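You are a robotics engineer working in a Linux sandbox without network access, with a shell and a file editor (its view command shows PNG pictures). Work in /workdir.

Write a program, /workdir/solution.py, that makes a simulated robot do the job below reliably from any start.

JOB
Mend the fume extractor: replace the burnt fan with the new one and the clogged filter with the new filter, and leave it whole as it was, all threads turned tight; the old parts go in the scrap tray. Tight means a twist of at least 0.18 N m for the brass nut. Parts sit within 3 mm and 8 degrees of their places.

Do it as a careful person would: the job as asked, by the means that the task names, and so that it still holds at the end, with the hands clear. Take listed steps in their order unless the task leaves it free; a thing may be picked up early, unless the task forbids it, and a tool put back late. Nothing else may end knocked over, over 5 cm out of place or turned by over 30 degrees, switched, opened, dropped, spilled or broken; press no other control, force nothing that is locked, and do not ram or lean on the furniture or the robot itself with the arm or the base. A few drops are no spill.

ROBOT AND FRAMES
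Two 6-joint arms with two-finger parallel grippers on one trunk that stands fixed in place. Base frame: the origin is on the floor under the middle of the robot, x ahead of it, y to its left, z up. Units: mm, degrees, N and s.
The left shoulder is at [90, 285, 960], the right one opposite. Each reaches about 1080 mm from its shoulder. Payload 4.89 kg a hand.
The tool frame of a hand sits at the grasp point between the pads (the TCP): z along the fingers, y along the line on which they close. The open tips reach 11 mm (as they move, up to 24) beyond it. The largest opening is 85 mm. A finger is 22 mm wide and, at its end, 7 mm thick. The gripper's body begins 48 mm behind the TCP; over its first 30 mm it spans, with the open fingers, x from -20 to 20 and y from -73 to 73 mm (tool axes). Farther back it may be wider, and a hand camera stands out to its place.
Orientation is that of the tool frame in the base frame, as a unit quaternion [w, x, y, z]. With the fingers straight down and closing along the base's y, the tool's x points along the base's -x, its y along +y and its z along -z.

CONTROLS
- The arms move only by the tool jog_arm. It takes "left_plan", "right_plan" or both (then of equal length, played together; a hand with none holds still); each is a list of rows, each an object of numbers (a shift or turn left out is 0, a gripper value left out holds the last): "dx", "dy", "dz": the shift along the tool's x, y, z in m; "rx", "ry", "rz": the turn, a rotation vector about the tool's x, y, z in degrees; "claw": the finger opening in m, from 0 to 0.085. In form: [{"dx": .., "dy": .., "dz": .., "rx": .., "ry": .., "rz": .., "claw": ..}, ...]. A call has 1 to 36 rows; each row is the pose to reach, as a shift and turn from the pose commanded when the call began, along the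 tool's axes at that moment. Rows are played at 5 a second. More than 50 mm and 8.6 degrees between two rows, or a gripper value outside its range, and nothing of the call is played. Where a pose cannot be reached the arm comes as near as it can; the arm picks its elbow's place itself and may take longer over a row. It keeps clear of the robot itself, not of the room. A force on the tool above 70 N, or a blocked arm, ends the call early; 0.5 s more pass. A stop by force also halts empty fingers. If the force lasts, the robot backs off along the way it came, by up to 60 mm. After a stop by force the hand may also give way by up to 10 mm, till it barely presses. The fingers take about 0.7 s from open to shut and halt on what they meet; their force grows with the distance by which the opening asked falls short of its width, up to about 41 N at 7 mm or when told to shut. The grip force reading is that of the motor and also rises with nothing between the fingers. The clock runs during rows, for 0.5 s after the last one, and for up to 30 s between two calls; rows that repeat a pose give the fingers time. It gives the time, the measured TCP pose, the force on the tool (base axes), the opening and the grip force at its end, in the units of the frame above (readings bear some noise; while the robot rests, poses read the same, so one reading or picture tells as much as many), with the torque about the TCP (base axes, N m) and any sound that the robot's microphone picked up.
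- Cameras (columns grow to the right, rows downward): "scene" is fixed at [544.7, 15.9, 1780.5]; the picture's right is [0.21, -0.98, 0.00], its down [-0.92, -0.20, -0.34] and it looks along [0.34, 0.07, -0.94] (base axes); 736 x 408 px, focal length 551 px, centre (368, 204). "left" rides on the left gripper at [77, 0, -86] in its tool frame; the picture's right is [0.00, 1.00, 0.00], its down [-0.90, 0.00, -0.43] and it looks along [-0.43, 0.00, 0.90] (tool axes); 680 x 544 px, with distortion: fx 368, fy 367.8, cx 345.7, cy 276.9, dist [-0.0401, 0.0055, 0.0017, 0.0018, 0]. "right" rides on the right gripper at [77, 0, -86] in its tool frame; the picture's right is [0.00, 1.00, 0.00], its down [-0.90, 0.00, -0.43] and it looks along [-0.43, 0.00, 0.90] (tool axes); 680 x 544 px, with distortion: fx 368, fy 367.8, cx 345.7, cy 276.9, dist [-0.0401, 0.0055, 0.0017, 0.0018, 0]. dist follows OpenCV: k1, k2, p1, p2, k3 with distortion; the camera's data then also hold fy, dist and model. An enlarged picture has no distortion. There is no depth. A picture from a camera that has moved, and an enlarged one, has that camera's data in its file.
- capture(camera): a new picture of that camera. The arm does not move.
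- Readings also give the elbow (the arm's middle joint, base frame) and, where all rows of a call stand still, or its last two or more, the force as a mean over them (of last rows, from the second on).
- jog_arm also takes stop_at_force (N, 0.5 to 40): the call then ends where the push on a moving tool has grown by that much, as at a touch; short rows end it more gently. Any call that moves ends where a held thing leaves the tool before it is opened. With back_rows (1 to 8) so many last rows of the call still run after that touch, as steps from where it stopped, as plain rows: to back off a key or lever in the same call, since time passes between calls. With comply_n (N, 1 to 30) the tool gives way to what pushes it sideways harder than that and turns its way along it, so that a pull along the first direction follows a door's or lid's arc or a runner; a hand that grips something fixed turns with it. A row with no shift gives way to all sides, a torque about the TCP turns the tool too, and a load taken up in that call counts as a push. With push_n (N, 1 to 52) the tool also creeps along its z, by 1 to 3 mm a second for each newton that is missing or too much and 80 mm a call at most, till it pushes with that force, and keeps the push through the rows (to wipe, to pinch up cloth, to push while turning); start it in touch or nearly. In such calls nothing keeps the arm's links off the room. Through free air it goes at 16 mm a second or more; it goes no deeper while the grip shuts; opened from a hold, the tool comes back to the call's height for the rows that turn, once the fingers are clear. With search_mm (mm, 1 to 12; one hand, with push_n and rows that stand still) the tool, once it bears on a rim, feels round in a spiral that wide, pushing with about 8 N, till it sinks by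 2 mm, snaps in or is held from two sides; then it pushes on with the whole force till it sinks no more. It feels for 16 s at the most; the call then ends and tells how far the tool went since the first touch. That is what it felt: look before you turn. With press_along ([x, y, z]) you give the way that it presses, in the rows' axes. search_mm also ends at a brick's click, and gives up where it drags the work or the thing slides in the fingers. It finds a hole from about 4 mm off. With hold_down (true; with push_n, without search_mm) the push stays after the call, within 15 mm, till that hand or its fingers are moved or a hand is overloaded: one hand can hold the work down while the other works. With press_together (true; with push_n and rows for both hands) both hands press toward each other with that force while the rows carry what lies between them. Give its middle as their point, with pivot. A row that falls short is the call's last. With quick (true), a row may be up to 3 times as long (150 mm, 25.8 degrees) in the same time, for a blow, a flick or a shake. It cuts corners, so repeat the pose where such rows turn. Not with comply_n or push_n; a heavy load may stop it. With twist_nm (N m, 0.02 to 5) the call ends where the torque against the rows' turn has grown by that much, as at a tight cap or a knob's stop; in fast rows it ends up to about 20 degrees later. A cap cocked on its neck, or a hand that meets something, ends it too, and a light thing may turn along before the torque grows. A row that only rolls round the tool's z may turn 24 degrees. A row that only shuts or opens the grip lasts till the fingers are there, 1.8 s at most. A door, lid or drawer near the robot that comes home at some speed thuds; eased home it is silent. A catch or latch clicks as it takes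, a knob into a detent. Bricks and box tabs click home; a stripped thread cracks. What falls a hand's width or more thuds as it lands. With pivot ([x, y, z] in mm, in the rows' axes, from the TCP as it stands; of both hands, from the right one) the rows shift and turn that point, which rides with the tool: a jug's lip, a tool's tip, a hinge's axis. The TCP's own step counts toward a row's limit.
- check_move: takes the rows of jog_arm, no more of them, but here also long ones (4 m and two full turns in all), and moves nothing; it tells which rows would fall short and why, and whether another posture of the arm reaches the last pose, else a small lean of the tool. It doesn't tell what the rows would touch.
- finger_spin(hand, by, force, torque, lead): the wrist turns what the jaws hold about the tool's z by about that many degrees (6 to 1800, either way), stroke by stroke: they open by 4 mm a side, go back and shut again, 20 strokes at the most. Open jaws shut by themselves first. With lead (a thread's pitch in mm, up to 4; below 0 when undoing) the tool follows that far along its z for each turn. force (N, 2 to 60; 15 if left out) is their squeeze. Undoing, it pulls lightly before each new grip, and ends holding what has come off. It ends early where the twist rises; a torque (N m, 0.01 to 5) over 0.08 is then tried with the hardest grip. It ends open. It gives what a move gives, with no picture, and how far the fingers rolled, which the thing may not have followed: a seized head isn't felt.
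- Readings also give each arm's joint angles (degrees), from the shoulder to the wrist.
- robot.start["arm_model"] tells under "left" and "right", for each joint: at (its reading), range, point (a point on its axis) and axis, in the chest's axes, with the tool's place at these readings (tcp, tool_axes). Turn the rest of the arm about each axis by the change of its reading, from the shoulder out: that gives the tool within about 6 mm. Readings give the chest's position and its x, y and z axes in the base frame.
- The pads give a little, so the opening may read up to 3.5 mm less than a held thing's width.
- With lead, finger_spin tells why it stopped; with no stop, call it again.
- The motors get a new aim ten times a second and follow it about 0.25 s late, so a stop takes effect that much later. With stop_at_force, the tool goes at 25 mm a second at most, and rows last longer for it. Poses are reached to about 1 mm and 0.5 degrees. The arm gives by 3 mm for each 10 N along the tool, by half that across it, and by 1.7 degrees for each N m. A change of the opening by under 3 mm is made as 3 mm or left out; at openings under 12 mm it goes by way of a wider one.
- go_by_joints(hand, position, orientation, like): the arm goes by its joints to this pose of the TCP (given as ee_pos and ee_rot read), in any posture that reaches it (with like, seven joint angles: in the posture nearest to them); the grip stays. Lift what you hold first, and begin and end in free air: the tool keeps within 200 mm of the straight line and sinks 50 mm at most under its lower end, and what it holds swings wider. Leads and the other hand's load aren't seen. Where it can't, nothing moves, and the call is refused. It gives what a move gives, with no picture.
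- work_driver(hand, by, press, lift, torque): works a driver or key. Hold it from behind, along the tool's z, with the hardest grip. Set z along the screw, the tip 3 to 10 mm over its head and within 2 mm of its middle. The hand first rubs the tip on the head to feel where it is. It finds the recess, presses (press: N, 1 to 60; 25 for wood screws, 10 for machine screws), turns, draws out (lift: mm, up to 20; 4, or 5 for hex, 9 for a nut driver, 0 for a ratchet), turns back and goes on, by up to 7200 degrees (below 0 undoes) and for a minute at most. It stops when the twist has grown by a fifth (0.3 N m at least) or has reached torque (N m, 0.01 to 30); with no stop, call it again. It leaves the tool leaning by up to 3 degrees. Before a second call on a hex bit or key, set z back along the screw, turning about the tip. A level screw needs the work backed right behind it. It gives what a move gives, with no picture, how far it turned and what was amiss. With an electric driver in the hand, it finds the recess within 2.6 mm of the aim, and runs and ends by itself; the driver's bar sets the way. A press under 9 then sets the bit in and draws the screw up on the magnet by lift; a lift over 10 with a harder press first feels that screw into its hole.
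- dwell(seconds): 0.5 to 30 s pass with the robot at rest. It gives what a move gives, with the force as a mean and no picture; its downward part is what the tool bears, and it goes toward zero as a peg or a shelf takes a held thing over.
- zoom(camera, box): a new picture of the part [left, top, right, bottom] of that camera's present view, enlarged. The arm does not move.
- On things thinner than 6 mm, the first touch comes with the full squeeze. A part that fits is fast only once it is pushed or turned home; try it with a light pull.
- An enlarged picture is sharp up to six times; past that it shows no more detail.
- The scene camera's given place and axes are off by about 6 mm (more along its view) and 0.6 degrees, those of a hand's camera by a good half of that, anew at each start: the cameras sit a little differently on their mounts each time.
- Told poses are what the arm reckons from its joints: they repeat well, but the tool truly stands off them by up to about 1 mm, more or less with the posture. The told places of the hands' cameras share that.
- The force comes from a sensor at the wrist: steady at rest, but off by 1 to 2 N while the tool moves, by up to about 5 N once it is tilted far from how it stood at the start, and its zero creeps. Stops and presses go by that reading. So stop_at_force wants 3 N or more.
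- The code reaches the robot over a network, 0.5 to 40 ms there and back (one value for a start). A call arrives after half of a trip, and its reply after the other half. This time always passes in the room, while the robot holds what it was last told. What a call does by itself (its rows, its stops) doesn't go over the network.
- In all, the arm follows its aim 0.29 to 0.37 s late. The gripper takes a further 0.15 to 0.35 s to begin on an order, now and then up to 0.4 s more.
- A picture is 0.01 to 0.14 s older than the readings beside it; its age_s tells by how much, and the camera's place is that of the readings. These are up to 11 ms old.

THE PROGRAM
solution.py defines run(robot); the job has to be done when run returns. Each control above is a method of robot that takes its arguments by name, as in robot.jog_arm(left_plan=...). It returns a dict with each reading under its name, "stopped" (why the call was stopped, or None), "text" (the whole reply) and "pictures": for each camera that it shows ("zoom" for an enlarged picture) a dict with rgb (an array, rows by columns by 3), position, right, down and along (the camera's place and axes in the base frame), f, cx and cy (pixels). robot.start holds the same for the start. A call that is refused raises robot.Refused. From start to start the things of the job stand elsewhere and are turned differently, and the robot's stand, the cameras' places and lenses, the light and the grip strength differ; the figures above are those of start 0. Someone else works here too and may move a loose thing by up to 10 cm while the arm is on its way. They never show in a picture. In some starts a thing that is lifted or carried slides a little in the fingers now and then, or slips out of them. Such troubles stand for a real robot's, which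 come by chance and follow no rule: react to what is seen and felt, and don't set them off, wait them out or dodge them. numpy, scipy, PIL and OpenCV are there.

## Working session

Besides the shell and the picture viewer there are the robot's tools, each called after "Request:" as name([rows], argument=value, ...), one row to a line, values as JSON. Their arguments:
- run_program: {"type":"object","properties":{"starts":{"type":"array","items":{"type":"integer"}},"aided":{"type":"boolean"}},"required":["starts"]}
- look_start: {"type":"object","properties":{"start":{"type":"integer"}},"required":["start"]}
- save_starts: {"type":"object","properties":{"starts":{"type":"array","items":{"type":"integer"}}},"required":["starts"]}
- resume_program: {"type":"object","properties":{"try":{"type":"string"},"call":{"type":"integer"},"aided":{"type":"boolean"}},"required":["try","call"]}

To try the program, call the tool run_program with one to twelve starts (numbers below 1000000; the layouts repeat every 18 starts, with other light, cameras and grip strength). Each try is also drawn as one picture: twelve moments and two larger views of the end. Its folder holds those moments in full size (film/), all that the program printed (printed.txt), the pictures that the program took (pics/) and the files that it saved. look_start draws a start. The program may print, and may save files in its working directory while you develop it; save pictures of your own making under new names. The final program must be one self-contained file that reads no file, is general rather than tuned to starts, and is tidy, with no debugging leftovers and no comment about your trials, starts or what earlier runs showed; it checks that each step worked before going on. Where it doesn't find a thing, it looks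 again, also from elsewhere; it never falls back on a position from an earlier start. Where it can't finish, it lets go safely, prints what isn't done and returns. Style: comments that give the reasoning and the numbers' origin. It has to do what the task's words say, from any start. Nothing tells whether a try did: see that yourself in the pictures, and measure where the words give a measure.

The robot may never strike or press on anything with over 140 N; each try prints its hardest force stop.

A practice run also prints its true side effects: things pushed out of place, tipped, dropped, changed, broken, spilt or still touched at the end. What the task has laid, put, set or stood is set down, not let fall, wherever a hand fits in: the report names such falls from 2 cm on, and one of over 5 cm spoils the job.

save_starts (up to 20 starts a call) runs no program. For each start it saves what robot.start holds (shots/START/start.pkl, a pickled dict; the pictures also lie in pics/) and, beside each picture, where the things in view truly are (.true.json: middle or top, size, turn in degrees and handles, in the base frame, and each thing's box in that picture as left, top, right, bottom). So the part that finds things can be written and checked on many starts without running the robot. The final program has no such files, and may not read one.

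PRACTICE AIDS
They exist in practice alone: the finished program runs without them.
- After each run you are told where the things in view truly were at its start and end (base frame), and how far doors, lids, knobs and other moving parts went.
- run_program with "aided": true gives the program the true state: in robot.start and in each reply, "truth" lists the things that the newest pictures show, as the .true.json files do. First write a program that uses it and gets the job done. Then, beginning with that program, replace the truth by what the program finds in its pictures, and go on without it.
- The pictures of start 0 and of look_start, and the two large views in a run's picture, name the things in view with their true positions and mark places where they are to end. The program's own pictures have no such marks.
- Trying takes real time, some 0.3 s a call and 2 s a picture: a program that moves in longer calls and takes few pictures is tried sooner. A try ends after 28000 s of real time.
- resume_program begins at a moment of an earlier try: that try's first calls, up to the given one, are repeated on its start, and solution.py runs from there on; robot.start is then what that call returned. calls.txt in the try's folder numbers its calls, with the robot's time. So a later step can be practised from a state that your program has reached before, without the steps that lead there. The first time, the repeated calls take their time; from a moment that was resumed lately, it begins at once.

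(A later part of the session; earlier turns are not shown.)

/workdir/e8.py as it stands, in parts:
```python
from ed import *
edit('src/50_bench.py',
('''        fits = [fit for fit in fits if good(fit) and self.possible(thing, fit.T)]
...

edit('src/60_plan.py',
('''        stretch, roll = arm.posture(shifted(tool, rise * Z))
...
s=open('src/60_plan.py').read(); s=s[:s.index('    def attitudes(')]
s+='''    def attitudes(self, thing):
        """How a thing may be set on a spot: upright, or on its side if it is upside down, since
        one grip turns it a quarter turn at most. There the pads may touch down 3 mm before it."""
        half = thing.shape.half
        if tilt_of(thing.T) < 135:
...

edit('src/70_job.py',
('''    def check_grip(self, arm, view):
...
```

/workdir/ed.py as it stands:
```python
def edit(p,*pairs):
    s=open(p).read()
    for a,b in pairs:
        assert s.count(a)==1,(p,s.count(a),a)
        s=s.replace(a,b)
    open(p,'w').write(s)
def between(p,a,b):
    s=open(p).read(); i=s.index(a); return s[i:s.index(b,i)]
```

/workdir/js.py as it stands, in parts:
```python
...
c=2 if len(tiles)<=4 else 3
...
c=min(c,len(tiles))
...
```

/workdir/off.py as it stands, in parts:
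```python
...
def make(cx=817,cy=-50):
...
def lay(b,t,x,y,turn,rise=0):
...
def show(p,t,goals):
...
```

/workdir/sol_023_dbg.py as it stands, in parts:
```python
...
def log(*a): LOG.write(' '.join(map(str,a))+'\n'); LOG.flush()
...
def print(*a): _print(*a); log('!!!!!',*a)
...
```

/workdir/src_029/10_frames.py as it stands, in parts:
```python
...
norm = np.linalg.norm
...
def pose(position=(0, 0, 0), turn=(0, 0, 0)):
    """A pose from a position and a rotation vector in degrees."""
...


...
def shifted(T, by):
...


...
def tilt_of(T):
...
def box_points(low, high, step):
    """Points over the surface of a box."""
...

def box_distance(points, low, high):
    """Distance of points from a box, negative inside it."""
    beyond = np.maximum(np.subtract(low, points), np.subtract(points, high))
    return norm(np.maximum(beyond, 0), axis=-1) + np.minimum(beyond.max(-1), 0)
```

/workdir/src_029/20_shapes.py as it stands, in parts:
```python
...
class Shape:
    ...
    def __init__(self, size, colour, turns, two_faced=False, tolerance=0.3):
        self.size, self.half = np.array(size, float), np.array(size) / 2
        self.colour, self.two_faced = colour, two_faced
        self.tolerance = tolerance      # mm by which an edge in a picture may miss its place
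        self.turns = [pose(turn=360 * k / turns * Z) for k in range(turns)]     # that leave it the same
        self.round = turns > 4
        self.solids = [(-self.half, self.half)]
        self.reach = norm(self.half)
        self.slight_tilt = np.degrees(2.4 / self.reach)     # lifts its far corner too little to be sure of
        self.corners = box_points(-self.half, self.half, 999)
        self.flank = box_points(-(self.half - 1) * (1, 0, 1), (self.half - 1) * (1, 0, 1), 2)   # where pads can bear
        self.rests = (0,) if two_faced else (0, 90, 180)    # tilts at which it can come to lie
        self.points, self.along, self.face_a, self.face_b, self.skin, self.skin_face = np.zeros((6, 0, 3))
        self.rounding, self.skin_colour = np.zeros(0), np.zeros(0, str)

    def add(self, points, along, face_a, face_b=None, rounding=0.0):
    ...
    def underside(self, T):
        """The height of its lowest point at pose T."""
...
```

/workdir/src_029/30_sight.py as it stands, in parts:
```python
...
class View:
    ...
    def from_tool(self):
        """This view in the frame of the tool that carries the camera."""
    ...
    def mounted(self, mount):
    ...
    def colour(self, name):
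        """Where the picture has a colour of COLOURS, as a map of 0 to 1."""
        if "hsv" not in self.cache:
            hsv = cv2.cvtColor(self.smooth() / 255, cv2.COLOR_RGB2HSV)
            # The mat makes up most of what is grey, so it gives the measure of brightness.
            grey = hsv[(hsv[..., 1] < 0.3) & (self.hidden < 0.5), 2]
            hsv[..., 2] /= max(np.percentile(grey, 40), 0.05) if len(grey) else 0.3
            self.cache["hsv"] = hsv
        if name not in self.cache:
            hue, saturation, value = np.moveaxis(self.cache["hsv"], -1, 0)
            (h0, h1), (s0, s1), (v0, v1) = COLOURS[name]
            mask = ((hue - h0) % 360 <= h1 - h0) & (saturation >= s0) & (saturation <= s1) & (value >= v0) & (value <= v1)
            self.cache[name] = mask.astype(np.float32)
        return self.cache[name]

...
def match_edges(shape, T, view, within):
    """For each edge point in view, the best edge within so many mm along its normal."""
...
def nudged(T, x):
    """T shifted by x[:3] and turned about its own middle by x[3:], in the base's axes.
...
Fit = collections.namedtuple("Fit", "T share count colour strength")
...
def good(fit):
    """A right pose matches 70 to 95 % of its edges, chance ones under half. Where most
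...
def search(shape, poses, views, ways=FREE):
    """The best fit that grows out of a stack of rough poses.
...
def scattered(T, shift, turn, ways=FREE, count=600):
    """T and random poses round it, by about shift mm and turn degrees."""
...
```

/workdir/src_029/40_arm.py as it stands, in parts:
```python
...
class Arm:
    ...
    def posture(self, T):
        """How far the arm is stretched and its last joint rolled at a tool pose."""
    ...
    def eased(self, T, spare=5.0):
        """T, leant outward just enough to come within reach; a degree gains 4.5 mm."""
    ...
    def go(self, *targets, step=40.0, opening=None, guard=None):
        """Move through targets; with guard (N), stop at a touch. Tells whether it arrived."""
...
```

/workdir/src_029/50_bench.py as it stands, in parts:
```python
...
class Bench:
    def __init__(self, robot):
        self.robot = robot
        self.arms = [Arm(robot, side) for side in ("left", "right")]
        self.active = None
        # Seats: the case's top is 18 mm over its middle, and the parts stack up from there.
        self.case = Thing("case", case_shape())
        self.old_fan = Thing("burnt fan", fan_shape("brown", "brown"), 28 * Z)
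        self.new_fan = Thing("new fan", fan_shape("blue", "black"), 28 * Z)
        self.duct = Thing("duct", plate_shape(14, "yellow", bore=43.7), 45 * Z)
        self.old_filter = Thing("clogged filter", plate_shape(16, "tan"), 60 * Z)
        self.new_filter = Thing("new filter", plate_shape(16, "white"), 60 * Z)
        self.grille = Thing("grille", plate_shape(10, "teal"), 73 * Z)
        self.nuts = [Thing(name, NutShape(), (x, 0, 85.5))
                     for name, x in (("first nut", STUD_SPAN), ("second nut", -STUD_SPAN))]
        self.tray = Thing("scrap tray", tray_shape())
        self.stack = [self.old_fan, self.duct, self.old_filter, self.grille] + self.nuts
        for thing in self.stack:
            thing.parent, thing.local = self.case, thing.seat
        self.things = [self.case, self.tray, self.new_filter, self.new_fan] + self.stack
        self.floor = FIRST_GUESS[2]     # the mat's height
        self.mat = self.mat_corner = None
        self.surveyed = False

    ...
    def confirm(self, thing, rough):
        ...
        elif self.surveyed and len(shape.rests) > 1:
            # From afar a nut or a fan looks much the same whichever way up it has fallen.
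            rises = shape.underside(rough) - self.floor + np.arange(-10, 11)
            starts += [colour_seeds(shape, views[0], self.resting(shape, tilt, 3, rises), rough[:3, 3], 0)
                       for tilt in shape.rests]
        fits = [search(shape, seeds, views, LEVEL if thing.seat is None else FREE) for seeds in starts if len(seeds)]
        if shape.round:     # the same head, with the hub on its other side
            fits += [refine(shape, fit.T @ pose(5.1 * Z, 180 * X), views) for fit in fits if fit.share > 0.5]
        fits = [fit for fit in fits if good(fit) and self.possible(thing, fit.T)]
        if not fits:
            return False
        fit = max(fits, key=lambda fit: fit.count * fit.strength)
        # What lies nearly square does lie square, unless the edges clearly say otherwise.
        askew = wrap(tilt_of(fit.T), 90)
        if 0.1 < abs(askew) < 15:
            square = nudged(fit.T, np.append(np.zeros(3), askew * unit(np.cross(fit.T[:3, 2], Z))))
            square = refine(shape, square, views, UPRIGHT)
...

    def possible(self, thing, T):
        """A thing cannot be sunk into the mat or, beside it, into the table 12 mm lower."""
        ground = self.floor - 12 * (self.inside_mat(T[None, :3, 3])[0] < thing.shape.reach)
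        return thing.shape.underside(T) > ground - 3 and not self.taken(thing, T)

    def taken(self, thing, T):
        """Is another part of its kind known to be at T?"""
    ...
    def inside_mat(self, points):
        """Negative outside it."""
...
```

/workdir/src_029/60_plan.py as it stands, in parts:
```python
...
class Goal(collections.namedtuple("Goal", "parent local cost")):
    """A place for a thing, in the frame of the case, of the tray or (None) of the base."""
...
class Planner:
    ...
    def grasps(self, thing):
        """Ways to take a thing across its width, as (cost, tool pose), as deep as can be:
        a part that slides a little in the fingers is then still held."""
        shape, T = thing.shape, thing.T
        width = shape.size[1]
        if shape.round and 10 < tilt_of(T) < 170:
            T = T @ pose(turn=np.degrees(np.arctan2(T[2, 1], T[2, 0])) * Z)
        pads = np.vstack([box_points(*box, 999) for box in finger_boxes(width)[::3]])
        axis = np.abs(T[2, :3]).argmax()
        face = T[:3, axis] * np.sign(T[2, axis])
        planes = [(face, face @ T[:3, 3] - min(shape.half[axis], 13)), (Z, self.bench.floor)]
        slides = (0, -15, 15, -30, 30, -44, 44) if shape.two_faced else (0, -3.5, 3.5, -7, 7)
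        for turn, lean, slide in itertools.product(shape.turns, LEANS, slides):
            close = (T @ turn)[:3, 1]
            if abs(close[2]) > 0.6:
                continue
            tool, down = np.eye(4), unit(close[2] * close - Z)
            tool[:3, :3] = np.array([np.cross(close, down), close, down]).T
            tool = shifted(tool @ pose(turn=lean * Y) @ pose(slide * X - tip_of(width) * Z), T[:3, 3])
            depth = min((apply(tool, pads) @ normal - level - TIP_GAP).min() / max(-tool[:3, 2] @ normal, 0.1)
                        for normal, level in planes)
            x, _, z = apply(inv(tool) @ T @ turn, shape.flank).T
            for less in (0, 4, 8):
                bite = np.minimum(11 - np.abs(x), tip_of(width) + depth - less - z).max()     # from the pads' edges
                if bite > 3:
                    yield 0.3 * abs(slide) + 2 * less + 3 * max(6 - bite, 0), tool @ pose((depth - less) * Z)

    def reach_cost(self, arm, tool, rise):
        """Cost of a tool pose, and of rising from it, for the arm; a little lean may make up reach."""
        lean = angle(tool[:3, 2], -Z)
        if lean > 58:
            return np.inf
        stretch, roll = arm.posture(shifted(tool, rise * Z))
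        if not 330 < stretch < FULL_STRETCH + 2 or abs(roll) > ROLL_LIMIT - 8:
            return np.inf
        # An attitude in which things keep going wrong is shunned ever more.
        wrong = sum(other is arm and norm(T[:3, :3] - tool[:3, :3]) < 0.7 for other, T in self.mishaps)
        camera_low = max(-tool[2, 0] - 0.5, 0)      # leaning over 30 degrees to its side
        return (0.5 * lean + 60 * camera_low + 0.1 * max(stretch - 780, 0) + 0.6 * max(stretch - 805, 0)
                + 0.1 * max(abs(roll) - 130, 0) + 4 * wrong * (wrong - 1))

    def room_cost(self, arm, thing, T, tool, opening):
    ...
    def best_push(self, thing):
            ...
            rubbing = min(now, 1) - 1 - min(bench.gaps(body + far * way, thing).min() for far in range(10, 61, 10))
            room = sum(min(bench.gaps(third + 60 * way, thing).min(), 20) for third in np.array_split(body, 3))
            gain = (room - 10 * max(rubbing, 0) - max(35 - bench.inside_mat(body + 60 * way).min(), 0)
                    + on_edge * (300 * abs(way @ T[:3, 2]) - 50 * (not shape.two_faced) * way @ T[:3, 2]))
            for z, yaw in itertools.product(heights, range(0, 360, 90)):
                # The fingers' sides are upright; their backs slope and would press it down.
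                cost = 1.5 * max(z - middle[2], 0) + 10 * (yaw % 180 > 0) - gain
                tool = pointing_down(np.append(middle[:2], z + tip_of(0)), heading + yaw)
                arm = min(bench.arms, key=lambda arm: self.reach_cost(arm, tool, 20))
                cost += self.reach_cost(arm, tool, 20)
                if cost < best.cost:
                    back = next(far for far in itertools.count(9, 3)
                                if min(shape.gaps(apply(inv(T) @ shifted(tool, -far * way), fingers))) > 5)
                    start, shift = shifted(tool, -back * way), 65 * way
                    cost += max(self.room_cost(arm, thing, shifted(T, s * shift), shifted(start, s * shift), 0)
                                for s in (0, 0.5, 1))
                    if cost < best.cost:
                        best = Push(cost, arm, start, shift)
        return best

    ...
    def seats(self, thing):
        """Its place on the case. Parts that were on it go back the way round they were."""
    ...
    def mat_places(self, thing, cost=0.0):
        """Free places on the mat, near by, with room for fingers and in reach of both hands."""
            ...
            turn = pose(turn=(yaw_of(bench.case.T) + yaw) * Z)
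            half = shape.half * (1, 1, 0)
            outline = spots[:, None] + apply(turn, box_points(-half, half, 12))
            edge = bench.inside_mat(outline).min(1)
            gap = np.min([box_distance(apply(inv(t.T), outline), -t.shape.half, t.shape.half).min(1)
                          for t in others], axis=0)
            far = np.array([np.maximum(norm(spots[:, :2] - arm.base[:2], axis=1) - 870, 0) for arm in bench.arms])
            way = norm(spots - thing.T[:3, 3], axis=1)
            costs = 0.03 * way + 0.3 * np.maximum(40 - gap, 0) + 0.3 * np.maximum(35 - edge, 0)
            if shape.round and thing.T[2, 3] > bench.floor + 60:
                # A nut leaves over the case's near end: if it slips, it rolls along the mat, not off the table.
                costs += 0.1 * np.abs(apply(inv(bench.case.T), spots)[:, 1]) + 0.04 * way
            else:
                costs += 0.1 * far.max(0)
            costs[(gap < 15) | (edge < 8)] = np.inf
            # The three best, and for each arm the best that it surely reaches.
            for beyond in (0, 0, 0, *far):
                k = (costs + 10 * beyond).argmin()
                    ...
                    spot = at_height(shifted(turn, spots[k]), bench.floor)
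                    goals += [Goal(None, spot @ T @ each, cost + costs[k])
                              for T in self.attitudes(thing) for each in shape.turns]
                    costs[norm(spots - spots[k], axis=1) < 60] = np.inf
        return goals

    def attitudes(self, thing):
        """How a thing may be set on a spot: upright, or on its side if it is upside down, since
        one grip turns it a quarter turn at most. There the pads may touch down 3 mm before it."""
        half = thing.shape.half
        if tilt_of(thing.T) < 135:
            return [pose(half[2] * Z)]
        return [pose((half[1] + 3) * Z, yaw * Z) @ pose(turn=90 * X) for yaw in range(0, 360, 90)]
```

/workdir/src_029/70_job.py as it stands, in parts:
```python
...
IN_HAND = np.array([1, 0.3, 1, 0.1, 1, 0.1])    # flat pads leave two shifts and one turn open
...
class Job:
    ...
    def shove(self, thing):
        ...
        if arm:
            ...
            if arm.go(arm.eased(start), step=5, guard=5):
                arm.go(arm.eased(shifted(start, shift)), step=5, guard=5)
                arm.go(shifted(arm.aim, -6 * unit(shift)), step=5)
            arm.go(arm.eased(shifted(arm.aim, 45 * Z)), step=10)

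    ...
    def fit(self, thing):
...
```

```bash
cd /workdir && python - <<'E'
import re,glob,numpy as np
T=[];F=[]
for f in glob.glob('runs/02[789]_start*/log.txt'):
    L=open(f).read().split('\n')
    for i,l in enumerate(L):
        m=re.match(r' +HUNTED #(\d+) (\w+ \w+|\w+) \[(.*?)\] y\S+ t(\S+) TRUE (.*)',l)
        if not m or 'nut' not in m[2]: continue
        p=np.array(m[3].split(),float); best=None
        for k in L[max(i-8,0):i]:
            q=re.match(r' +#(\d+) confirm yellow 26 \[(.*?)\] y\S+ t(\S+) s(\S+) n(\d+) c(\S+) q(\S+)',k)
            if q and np.linalg.norm(np.array(q[2].split(),float)-p)<7:
                v=(float(q[4]),int(q[5]),float(q[6]),float(q[7]),int(q[1]))
                if best is None or v[1]*v[3]>best[1]*best[3]: best=v
        if best: (F if m[5]=='[]' else T).append(best+(float(m[4]),))
T=np.array(T);F=np.array(F); np.set_printoptions(precision=2,suppress=True,linewidth=150)
print(len(T),'true: min/5%/median',T.min(0),np.percentile(T,5,axis=0),np.median(T,0),sep='\n'); print(T[np.argsort(T[:,1]*T[:,3])[:6]]); print(F)
E
python js.py 029_start1020 351 >/dev/null
```

```text
75
true: min/5%/median
[  0.58 101.     0.64   0.51  55.     0.  ]
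[  0.62 107.7    0.82   0.54  58.     0.  ]
[  0.81 134.     0.98   0.72 120.    90.  ]
[[  0.77 103.     0.77   0.56 178.    90.  ]
 [  0.75 101.     0.82   0.58 347.    90.  ]
 [  0.76 102.     1.     0.62  63.    90.  ]
 [  0.8  107.     0.81   0.63 140.    90.  ]
 [  0.81 108.     0.86   0.63  72.    90.  ]
 [  0.81 109.     0.82   0.66 106.    90.  ]]
[[  0.6   84.     0.83   0.39 255.    97.4 ]
 [  0.65  86.     0.99   0.41 279.    71.1 ]
 [  0.65  87.     0.72   0.41 300.   105.  ]
 [  0.66  87.     1.     0.36 329.   110.1 ]
 [  0.62  94.     0.58   0.36 351.    90.  ]
 [  0.65  86.     0.91   0.43 384.    73.1 ]
 [  0.56  74.     0.43   0.38 402.    90.  ]
 [  0.66  90.     0.92   0.39 439.   105.4 ]
 [  0.6   82.     0.91   0.39 454.   108.5 ]
 [  0.67  90.     1.     0.39 474.   109.5 ]
 [  0.66  88.     1.     0.4  489.   112.1 ]
 [  0.6   80.     0.97   0.39 511.    71.6 ]
 [  0.71  95.     0.69   0.44 572.    83.  ]
 [  0.54  80.     1.     0.35 622.   110.8 ]
 [  0.69  92.     0.99   0.39 645.   108.9 ]
 [  0.66  86.     1.     0.42 676.   110.1 ]
 [  0.63  85.     0.93   0.43 707.    72.4 ]
 [  0.72  94.     0.6    0.52 739.    97.9 ]
 [  0.61  82.     0.51   0.39 755.    82.  ]
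 [  0.59  92.     0.95   0.36 805.   112.1 ]
 [  0.68  93.     0.8    0.54 816.    99.7 ]
 [  0.71  94.     0.99   0.44 840.    68.  ]]
```

```bash
cd /workdir && python - <<'E'
from ed import *
edit('src/50_bench.py',
("if good(fit) and self.possible(thing, fit.T)]","if good(fit) and self.possible(thing, fit)]"),
('''    def possible(self, thing, T):
        """A thing cannot be sunk into the mat or, beside it, into the table 12 mm lower."""
        ground = self.floor - 12 * (self.inside_mat(T[None, :3, 3])[0] < thing.shape.reach)
        return thing.shape.underside(T) > ground - 3 and not self.taken(thing, T)
''','''    def possible(self, thing, fit):
        """A thing cannot be sunk into the mat or, beside it, into the table 12 mm lower.
        Beside it, too, the table's wooden edge can pass for brass unless many edges must match."""
        beside = self.inside_mat(fit.T[None, :3, 3])[0] < thing.shape.half[0]
        return (thing.shape.underside(fit.T) > self.floor - 12 * beside - 3 and not self.taken(thing, fit.T)
                and not (beside and fit.count * fit.strength < 58))
'''))
edit('src/60_plan.py',
("""            costs = 0.03 * way + 0.3 * np.maximum(40 - gap, 0) + 0.3 * np.maximum(35 - edge, 0)
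""","""            room = 40 if tilt_of(thing.T) < 135 else 110    # the leaning hand that turns it over needs more
            costs = 0.03 * way + 0.3 * np.maximum(room - gap, 0) + 0.3 * np.maximum(35 - edge, 0)
"""),
("""                    goals += [Goal(None, spot @ T @ each, cost + costs[k])
                              for T in self.attitudes(thing) for each in shape.turns]
""","""                    goals += [Goal(None, spot @ T @ each, cost + costs[k] + extra)
                              for T, extra in self.attitudes(thing) for each in shape.turns]
"""),
("""start, shift = shifted(tool, -back * way), 65 * way
""","""# Fingers that rise a little as they go cannot jam it against the mat.
                    start, shift = shifted(tool, -back * way), 65 * way + 3 * Z
"""))
s=open('src/60_plan.py').read()
s=s[:s.index('    def attitudes(')]+'''    def attitudes(self, thing):
        """How a thing may be set on a spot, and the cost: upright, or on its side if it is upside
        down, since one grip turns it a quarter turn at most. There the pads may touch down 3 mm
        before it. If it fell where it is hard to turn, it is first moved as it lies."""
        half = thing.shape.half
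        if tilt_of(thing.T) < 135:
            return [(pose(half[2] * Z), 0)]
        sides = [(pose((half[1] + 3) * Z, yaw * Z) @ pose(turn=90 * X), 0) for yaw in range(0, 360, 90)]
        return sides + [(pose(half[2] * Z, 180 * X), 75)] * thing.fell
'''
open('src/60_plan.py','w').write(s)
edit('src/70_job.py',
("""                arm.go(arm.eased(shifted(start, shift)), step=5, guard=5)
""","""                if not arm.go(arm.eased(shifted(start, shift)), step=5, guard=5):
                    arm.go(arm.eased(shifted(start, shift + Z)), step=5, guard=5)
"""))
E
cat > t7.py <<'E'
from off import *
for c in ((817,-50),(867,50),(667,100)):
    job,b,p=make(*c); n=b.nuts[0]
    for x,y in ((80,-30),(-70,10),(20,-110),(-100,-30)):
        lay(b,n,x,y,pose(turn=180*X)); n.fell=True
        g=show(p,n,p.seats(n)+p.mat_places(n,30))
        if g and tilt_of(g.T)>170:
            n.T=g.T; n.fell=False; print('   ',end=''); show(p,n,p.seats(n)+p.mat_places(n,30))
E
python t7.py | sed -E 's/ +/ /g; s/first nut //' | cut -c1-150
```

```text
[897. -80. 769.5] y0.0 t180.0 cost 131 right 38 lean 0 tip [-0. -0. 5.3] -> [697. 115. 769.5] y0.0 t180.0 lean 0 2.5s
 [697. 115. 769.5] y0.0 t180.0 cost 103 left 38 lean 55 tip [-6. 3.5 -3.7] -> [697. 115. 778.] y-0.0 t90.0 lean 35 7.6s
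[747. -40. 769.5] y0.0 t180.0 cost 121 left 38 lean 0 tip [-3.5 0. 5.3] -> [697. 115. 769.5] y0.0 t180.0 lean 0 5.9s
 [697. 115. 769.5] y0.0 t180.0 cost 103 left 38 lean 55 tip [-6. 3.5 -3.7] -> [697. 115. 778.] y-0.0 t90.0 lean 35 7.9s
[ 837. -160. 769.5] y0.0 t180.0 cost 113 right 38 lean 55 tip [-0. -6.9 -3.7] -> [697. 115. 778.] y180.0 t90.0 lean 35 5.3s
[717. -80. 769.5] y0.0 t180.0 cost 120 right 38 lean 45 tip [ 3.7 6.4 -2.5] -> [697. 115. 778.] y0.0 t90.0 lean 45 8.5s
[947. 20. 769.5] y0.0 t180.0 no grip 0.6s; push inf None None None 0.1s
[797. 60. 769.5] y0.0 t180.0 cost 127 left 38 lean 0 tip [-3.5 0. 5.3] -> [747. -85. 769.5] y0.0 t180.0 lean 0 5.6s
 [747. -85. 769.5] y0.0 t180.0 cost 114 right 38 lean 55 tip [-3.5 -6. -3.7] -> [747. -85. 778.] y0.0 t90.0 lean 35 8.9s
[887. -60. 769.5] y0.0 t180.0 cost 121 right 38 lean 45 tip [-0. -7.4 -2.5] -> [747. -85. 778.] y0.0 t90.0 lean 45 5.3s
[767. 20. 769.5] y0.0 t180.0 cost 123 left 38 lean 45 tip [ 3.7 -6.4 -2.5] -> [747. -85. 778.] y-0.0 t90.0 lean 45 10.0s
[747. 70. 769.5] y0.0 t180.0 cost 128 right 38 lean 0 tip [0. 0. 5.3] -> [547. 265. 769.5] y0.0 t180.0 lean 0 7.2s
 [547. 265. 769.5] y0.0 t180.0 cost 103 left 38 lean 55 tip [-6. 3.5 -3.7] -> [547. 265. 778.] y-0.0 t90.0 lean 35 8.3s
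[597. 110. 769.5] y0.0 t180.0 cost 121 left 38 lean 0 tip [-3.5 0. 5.3] -> [547. 265. 769.5] y0.0 t180.0 lean 0 6.4s
 [547. 265. 769.5] y0.0 t180.0 cost 103 left 38 lean 55 tip [-6. 3.5 -3.7] -> [547. 265. 778.] y-0.0 t90.0 lean 35 8.2s
[687. -10. 769.5] y0.0 t180.0 cost 118 left 38 lean 45 tip [-0. -7.4 -2.5] -> [547. 265. 778.] y-90.0 t90.0 lean 45 10.4s
[567. 70. 769.5] y0.0 t180.0 cost 120 right 38 lean 45 tip [ 3.7 6.4 -2.5] -> [547. 265. 778.] y0.0 t90.0 lean 45 9.8s
```

```bash
cd /workdir && python - <<'E'
from ed import *
edit('src/60_plan.py',
("""            room = 40 if tilt_of(thing.T) < 135 else 110    # the leaning hand that turns it over needs more
            costs = 0.03 * way + 0.3 * np.maximum(room - gap, 0) + 0.3 * np.maximum(35 - edge, 0)
""","""            room = 40 if tilt_of(thing.T) < 135 else 90     # the leaning hand that turns it over needs more
            costs = 0.03 * way + 0.3 * np.maximum(room - gap, 0) + 0.3 * np.maximum(room - 5 - edge, 0)
"""),
("""                arm = min(bench.arms, key=lambda arm: self.reach_cost(arm, tool, 20))
                cost += self.reach_cost(arm, tool, 20)
""","""                arm = min(bench.arms, key=lambda arm: max(arm.posture(tool).stretch, 780) + self.mishap_cost(arm, tool))
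                tool = arm.eased(tool, spare=15)
                cost += self.reach_cost(arm, tool, 20)
"""),
('''        # An attitude in which things keep going wrong is shunned ever more.
        wrong = sum(other is arm and norm(T[:3, :3] - tool[:3, :3]) < 0.7 for other, T in self.mishaps)
''',''),
("""                + 0.1 * max(abs(roll) - 130, 0) + 4 * wrong * (wrong - 1))
""",'''                + 0.1 * max(abs(roll) - 130, 0) + self.mishap_cost(arm, tool))

    def mishap_cost(self, arm, tool):
        """An attitude in which things keep going wrong is shunned ever more."""
        wrong = sum(other is arm and norm(T[:3, :3] - tool[:3, :3]) < 0.7 for other, T in self.mishaps)
        return 4 * wrong * (wrong - 1)
'''))
E
sed -n '/def best_push/,/# --- Goals/p' src/60_plan.py; python t7.py | sed -E 's/ +/ /g; s/first nut //' | cut -c1-150 | sed -n '1,9p'
```

```text
    def best_push(self, thing):
        """How shut fingers can shove a thing 60 mm into the open, in line with its middle."""
        bench, shape, T = self.bench, thing.shape, thing.T
        body = shape.points[np.argsort(shape.points[:, 0])]
        body, middle, fingers = apply(T, body), T[:3, 3], hand_points(0)[hand_points(0)[:, 2] > -20]
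        now, best = bench.gaps(body, thing).min(), Push(np.inf, None, None, None)
        # What stands on edge is pushed over, best onto its underside. Else a low push is best, as it does not tip.
        on_edge = 70 < tilt_of(T) < 110
        top = body[:, 2].max() - 6
        heights = [top] if on_edge else np.linspace(shape.underside(T) + 3, top, 4)
        for heading in range(0, 360, 15):
            way = apply(pose(turn=heading * Z), X)
            rubbing = min(now, 1) - 1 - min(bench.gaps(body + far * way, thing).min() for far in range(10, 61, 10))
            room = sum(min(bench.gaps(third + 60 * way, thing).min(), 20) for third in np.array_split(body, 3))
            gain = (room - 10 * max(rubbing, 0) - max(35 - bench.inside_mat(body + 60 * way).min(), 0)
                    + on_edge * (300 * abs(way @ T[:3, 2]) - 50 * (not shape.two_faced) * way @ T[:3, 2]))
            for z, yaw in itertools.product(heights, range(0, 360, 90)):
                # The fingers' sides are upright; their backs slope and would press it down.
                cost = 1.5 * max(z - middle[2], 0) + 10 * (yaw % 180 > 0) - gain
                tool = pointing_down(np.append(middle[:2], z + tip_of(0)), heading + yaw)
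                arm = min(bench.arms, key=lambda arm: max(arm.posture(tool).stretch, 780) + self.mishap_cost(arm, tool))
                tool = arm.eased(tool, spare=15)
                cost += self.reach_cost(arm, tool, 20)
                if cost < best.cost:
                    back = next(far for far in itertools.count(9, 3)
                                if min(shape.gaps(apply(inv(T) @ shifted(tool, -far * way), fingers))) > 5)
                    # Fingers that rise a little as they go cannot jam it against the mat.
                    start, shift = shifted(tool, -back * way), 65 * way + 3 * Z
                    cost += max(self.room_cost(arm, thing, shifted(T, s * shift), shifted(start, s * shift), 0)
                                for s in (0, 0.5, 1))
                    if cost < best.cost:
                        best = Push(cost, arm, start, shift)
        return best

    # --- Goals ---
[897. -80. 769.5] y0.0 t180.0 cost 133 right 38 lean 0 tip [-0. -0. 5.3] -> [742. 115. 769.5] y0.0 t180.0 lean 0 2.6s
 [742. 115. 769.5] y0.0 t180.0 cost 104 left 38 lean 55 tip [-3.5 6. -3.7] -> [742. 115. 778.] y-0.0 t90.0 lean 35 8.6s
[747. -40. 769.5] y0.0 t180.0 cost 124 left 38 lean 0 tip [-3.5 0. 5.3] -> [742. 115. 769.5] y0.0 t180.0 lean 0 5.9s
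 [742. 115. 769.5] y0.0 t180.0 cost 104 left 38 lean 55 tip [-3.5 6. -3.7] -> [742. 115. 778.] y-0.0 t90.0 lean 35 8.2s
[ 837. -160. 769.5] y0.0 t180.0 cost 113 right 38 lean 55 tip [-0. -6.9 -3.7] -> [742. 115. 778.] y180.0 t90.0 lean 35 5.1s
[717. -80. 769.5] y0.0 t180.0 cost 124 right 38 lean 55 tip [ 3.5 6. -3.7] -> [742. 115. 778.] y0.0 t90.0 lean 35 8.9s
[947. 20. 769.5] y0.0 t180.0 no grip 0.6s; push inf None None None 4.7s
[797. 60. 769.5] y0.0 t180.0 cost 134 left 38 lean 0 tip [-3.5 0. 5.3] -> [777. 215. 769.5] y0.0 t180.0 lean 0 6.0s
 [777. 215. 769.5] y0.0 t180.0 cost 114 left 38 lean 55 tip [-3.5 6. -3.7] -> [777. 215. 778.] y-0.0 t90.0 lean 35 6.1s
```

```bash
cd /workdir && cat > src/00_head.py <<'E'
"""Mend the fume extractor.

The extractor is a case with two studs. On it lie a fan, a duct, a filter and a grille,
held down by two brass nuts. The program unscrews the nuts, takes the stack apart, sets
the burnt fan and the clogged filter into the scrap tray, builds the stack up again with
the new parts and turns the nuts tight.

The parts have only a millimetre of play on their studs, while the cameras' told places
are off by several. So each hand's camera is first calibrated on the extractor itself, and
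all places are then measured by fitting models of the parts' edges to its pictures.
Each part is looked at just before it is gripped, in the fingers, and after it is let go.
What has been moved or has slipped out is looked for, and the step is done again.

Units are mm, degrees, N and N m; places are in the robot's base frame unless said otherwise.
"""

import collections
import contextlib
import copy
import functools
import itertools

import cv2
import numpy as np
from scipy.spatial.transform import Rotation
E
cat > build.sh <<'E'
#!/bin/bash
# build.sh [extra files...]: concatenates src/*.py (+ extras) into solution.py
cd /workdir
python - "$@" <<'P'
import sys,glob,ast
s='\n\n\n'.join(open(f).read().strip('\n') for f in sorted(glob.glob('src/*.py'))+sys.argv[1:])+'\n'
ast.parse(s); open('solution.py','w').write(s); print(s.count('\n'),'lines')
P
python -m pyflakes solution.py 2>/dev/null | head
E
./build.sh; awk 'length>120{print FILENAME":"FNR": "length": "$0}' src/*.py; cat runs/02[3789]_start*/log.txt | grep -i -o -E "(sound|heard|microphone)[^']*" | sort | uniq -c | sort -rn | head; cat runs/02[39]_start*/log.txt | grep -o -E "leant on[^']*|hardest[^']*" | sed -E 's/[0-9]+/N/g' | sort | uniq -c
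```

```text
1988 lines
src/20_shapes.py:182: 122:         shape.add(part.points[keep] + offset, part.along[keep], part.face_a[keep], part.face_b[keep], part.rounding[keep])
src/30_sight.py:109: 122:             mask = ((hue - h0) % 360 <= h1 - h0) & (saturation >= s0) & (saturation <= s1) & (value >= v0) & (value <= v1)
src/30_sight.py:129: 122:             self.cache.update(spread=spread, field=cv2.GaussianBlur(self.cache["edges"], (0, 0), spread) * (2.5 * spread))
src/30_sight.py:240: 121:     return Fit(T, close.mean(), int(close.sum()), colour, (close * np.concatenate([m.strength for m in matches])).mean())
src/30_sight.py:359: 121:             matches = [[match_edges(shape, nudged(start, x[6:]) @ place, m.view.mounted(nudged(mount, x[:6])), tolerance)
src/40_arm.py:58: 122:         self.T = pose(reply[self.side + "_ee_pos"] + self.shift, Rotation.from_quat([x, y, z, w]).as_rotvec(degrees=True))
src/40_arm.py:183: 121:         fingers = [box_points(np.subtract(low, 1.5), np.add(high, 1.5), 999) for low, high in finger_boxes(self.opening)]
src/50_bench.py:59: 121:         return [t for t in self.things if not t.lost and t not in but and not (t.parent is self.case and self.case.lost)]
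src/70_job.py:81: 132:             fit = search(thing.shape, scattered(thing.local, thing.shape.reach / 4, 18, IN_HAND, 6000), [view.from_tool()], IN_HAND)
      9 heard: thud
      1 heard: thud, thud
```

```bash
cd /workdir && python - <<'E'
from ed import *
edit('src/20_shapes.py',("""        shape.add(part.points[keep] + offset, part.along[keep], part.face_a[keep], part.face_b[keep], part.rounding[keep])
""","""        shape.add(*(each[keep] for each in (part.points + offset, part.along, part.face_a, part.face_b, part.rounding)))
"""))
edit('src/30_sight.py',
("""            hue, saturation, value = np.moveaxis(self.cache["hsv"], -1, 0)
""","""            h, s, v = np.moveaxis(self.cache["hsv"], -1, 0)
"""),
("""((hue - h0) % 360 <= h1 - h0) & (saturation >= s0) & (saturation <= s1) & (value >= v0) & (value <= v1)""",
 """((h - h0) % 360 <= h1 - h0) & (s0 <= s) & (s <= s1) & (v0 <= v) & (v <= v1)"""),
("""            self.cache.update(spread=spread, field=cv2.GaussianBlur(self.cache["edges"], (0, 0), spread) * (2.5 * spread))
""","""            smeared = cv2.GaussianBlur(self.cache["edges"], (0, 0), spread)
            self.cache.update(spread=spread, field=smeared * (2.5 * spread))
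"""),
("""    return Fit(T, close.mean(), int(close.sum()), colour, (close * np.concatenate([m.strength for m in matches])).mean())
""","""    strength = (close * np.concatenate([m.strength for m in matches])).mean()
    return Fit(T, close.mean(), int(close.sum()), colour, strength)
"""),
("""            matches = [[match_edges(shape, nudged(start, x[6:]) @ place, m.view.mounted(nudged(mount, x[:6])), tolerance)
                        for m in each] for each, (shape, place) in zip(matches, parts)]
""","""            camera, T = nudged(mount, x[:6]), nudged(start, x[6:])
            matches = [[match_edges(shape, T @ place, m.view.mounted(camera), tolerance) for m in each]
                       for each, (shape, place) in zip(matches, parts)]
"""))
edit('src/40_arm.py',
("""        self.T = pose(reply[self.side + "_ee_pos"] + self.shift, Rotation.from_quat([x, y, z, w]).as_rotvec(degrees=True))
""","""        turn = Rotation.from_quat([x, y, z, w]).as_rotvec(degrees=True)
        self.T = pose(reply[self.side + "_ee_pos"] + self.shift, turn)
"""),
("""box_points(np.subtract(low, 1.5), np.add(high, 1.5), 999) for low, high in""","""box_corners(np.subtract(low, 1.5), np.add(high, 1.5)) for low, high in"""))
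edit('src/10_frames.py',("""def box_distance(""","""def box_corners(low, high):
    return np.array(list(itertools.product(*zip(low, high))), float)


def box_distance("""))
edit('src/20_shapes.py',("box_points(-self.half, self.half, 999)","box_corners(-self.half, self.half)"))
edit('src/60_plan.py',("box_points(*box, 999)","box_corners(*box)"))
edit('src/50_bench.py',
("""        return [t for t in self.things if not t.lost and t not in but and not (t.parent is self.case and self.case.lost)]
""","""        return [t for t in self.things if not (t in but or t.lost or t.parent is self.case and self.case.lost)]
"""))
edit('src/70_job.py',
("""            fit = search(thing.shape, scattered(thing.local, thing.shape.reach / 4, 18, IN_HAND, 6000), [view.from_tool()], IN_HAND)
""","""            seeds = scattered(thing.local, thing.shape.reach / 4, 18, IN_HAND, 6000)
            fit = search(thing.shape, seeds, [view.from_tool()], IN_HAND)
"""))
E
grep -n 999 src/*.py; awk 'length>120{print FILENAME":"FNR": "length}' src/*.py
for f in runs/027_start1013/log.txt runs/029_start1017/log.txt runs/029_start1024/log.txt runs/029_start1025/log.txt; do for n in $(grep -n -E '!!!!!.*not where' $f | cut -d: -f1); do sed -n "$((n-2)),$((n))p" $f | cut -c1-130; tail -n +$n $f | grep -m1 HUNTED | cut -c1-130; done; done
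```

```text
  plan new fan cost 3.2 right 62 lean 0 0.5s
   #129 track blue 50 [646.   73.4 772.2] y-2.1 t0.0 s0.23 n39 c0.00 q0.14 BAD | from [616.4  79.9 772.2]
!!!!! Trying again: the new fan is not where it was.
   HUNTED #135 new fan [644.6 124.3 772.1] y20.9 t0.0 TRUE [([644.0, 124.0, 772.0], 21.0, 0)]
  plan duct cost 0.2 left 68 lean 0 0.2s
   #146 track yellow 112 [714.5  95.7 768.9] y-88.9 t0.0 s0.16 n26 c0.50 q0.14 BAD | from [711.8  98.8 768.9]
!!!!! Trying again: the duct is not where it was.
   HUNTED #149 duct [713.1 172.4 768.6] y-89.1 t0.0 TRUE [([714.0, 172.0, 769.0], -89.0, 0)]
  plan grille cost 0.0 right 68 lean 0 0.0s
   #223 track teal 112 [ 639.8 -267.9  767.2] y91.4 t0.0 s0.18 n28 c0.21 q0.17 BAD | from [ 611.1 -264.1  767.2]
!!!!! Trying again: the grille is not where it was.
   HUNTED #226 grille [ 639.2 -357.7  767.2] y87.9 t0.0 TRUE [([639.0, -358.0, 767.0], -92.0, 0)]
   #113 track white 160 [666.   50.1 780.4] y-89.6 t0.0 s1.00 n94 c0.82 q1.00  | from [665.9  50.1 780.4]
   #114 track tan 112 [665.5  49.7 840.4] y-89.5 t0.0 s0.53 n97 c1.00 q0.49 BAD | from [665.7  49.8 840.4]
!!!!! Trying again: the clogged filter is not where it was.
   HUNTED #121 clogged filter [665.3  50.  840.5] y-89.4 t0.0 TRUE [([666.0, 50.0, 840.0], -90.0, 0)]
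1435s l straddle [ 561.2 -115.3  784.5] w 68.8 F [0.2, -0.3, 1.1] G 0.1  
   #281 track teal 112 [ 560.9 -114.9  766.8] y-88.6 t0.0 s0.55 n100 c1.00 q0.47 BAD | from [ 561.3 -114.9  766.8]
!!!!! Trying again: the grille is not where it was.
   HUNTED #284 grille [ 561.1 -114.9  767.1] y-88.8 t0.0 TRUE [([562.0, -115.0, 767.0], -89.0, 0)]
```

```bash
cd /workdir && grep -E '^mount' runs/029_start1025/log.txt; python js.py 029_start1025 114 281; grep -E 'track (teal|tan|yellow|white) 112|check_grip .* 112' runs/029_start1025/log.txt | grep -o -E ' s0?[01]\.[0-9]+' | tr -d '\n' | sed 's/ s0//g'
```

```text
mount [-2.4  0.1 11.1] [666.3  50.3 780.4] y-89.7 t0.0 0.84 6
mount [-3.2 -2.6  1.7] [667.2  49.8 780.6] y-89.9 t0.0 0.87 6
.82.70.93.95.90.53.85.88.96.97.95.95.90.78 s1.00.99.97 s1.00 s1.00.83.00.86.86 s1.00 s1.00 s1.00 s1.00.80.85.85.00 s1.00 s1.00.98.99 s1.00 s1.00 s1.00 s1.00.98 s1.00 s1.00.99 s1.00.96.96.83.90 s1.00 s1.00.99.99.97.97.90.95.94.98.55.97.98.95.97.92.98.95.88 s1.00.99.98.98.95.97.97.93.89.81.97
```

View /workdir/view/a.png

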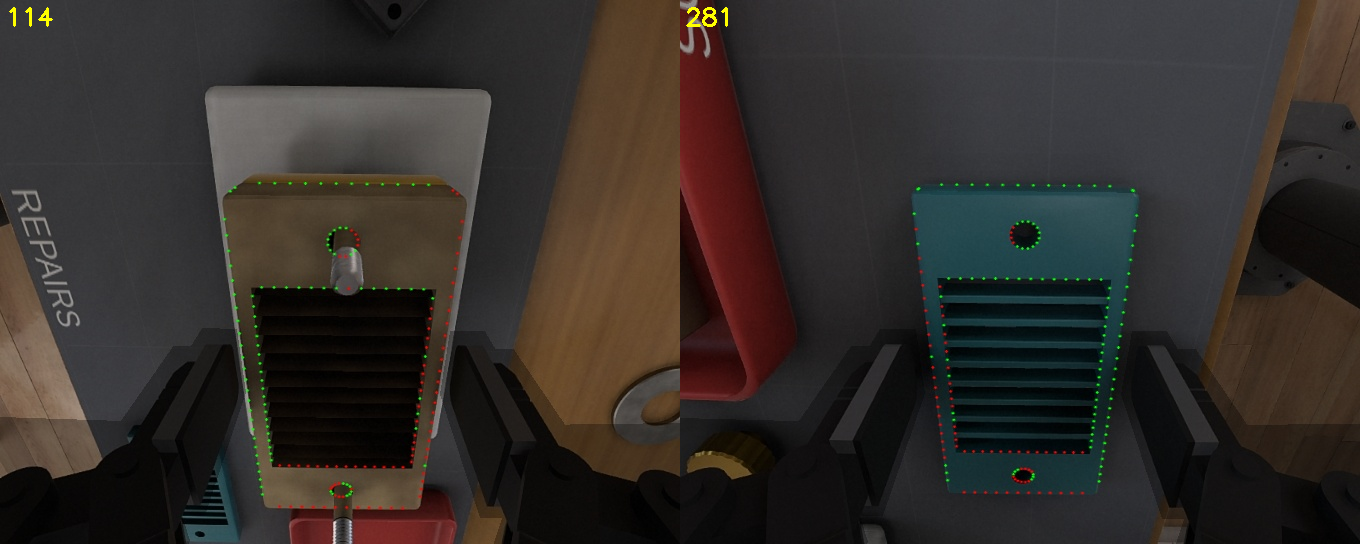

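```bash
cd /workdir && ls && wc -l src/*.py && cat build.sh
```

```text
base.py
build.sh
cj.py
crop.py
dbg.py
dev.py
e1.py
e2.py
e3.py
e4.py
e5.py
e6.py
e7.py
e8.py
ed.py
exp_cal.py
exp_db.py
exp_survey.py
fitdims.py
flip.py
inj.py
js.py
mounts.pkl
off.py
pics
psheet.py
redo.py
runs
sheet.py
shots
sol_023_dbg.py
sol_first_ok.py
solution.py
src
src_023
src_024
src_025
src_029
start0
t1.py
t2.py
t3.py
t4.py
t5.py
t6.py
t7.py
tray_m.py
tray_t.py
tray_t2.py
tray_t3.py
view
    25 src/00_head.py
    89 src/10_frames.py
   215 src/20_shapes.py
   368 src/30_sight.py
   193 src/40_arm.py
   453 src/50_bench.py
   228 src/60_plan.py
   422 src/70_job.py
  1993 total
#!/bin/bash
# build.sh [extra files...]: concatenates src/*.py (+ extras) into solution.py
cd /workdir
python - "$@" <<'P'
import sys,glob,ast
s='\n\n\n'.join(open(f).read().strip('\n') for f in sorted(glob.glob('src/*.py'))+sys.argv[1:])+'\n'
ast.parse(s); open('solution.py','w').write(s); print(s.count('\n'),'lines')
P
python -m pyflakes solution.py 2>/dev/null | head
```

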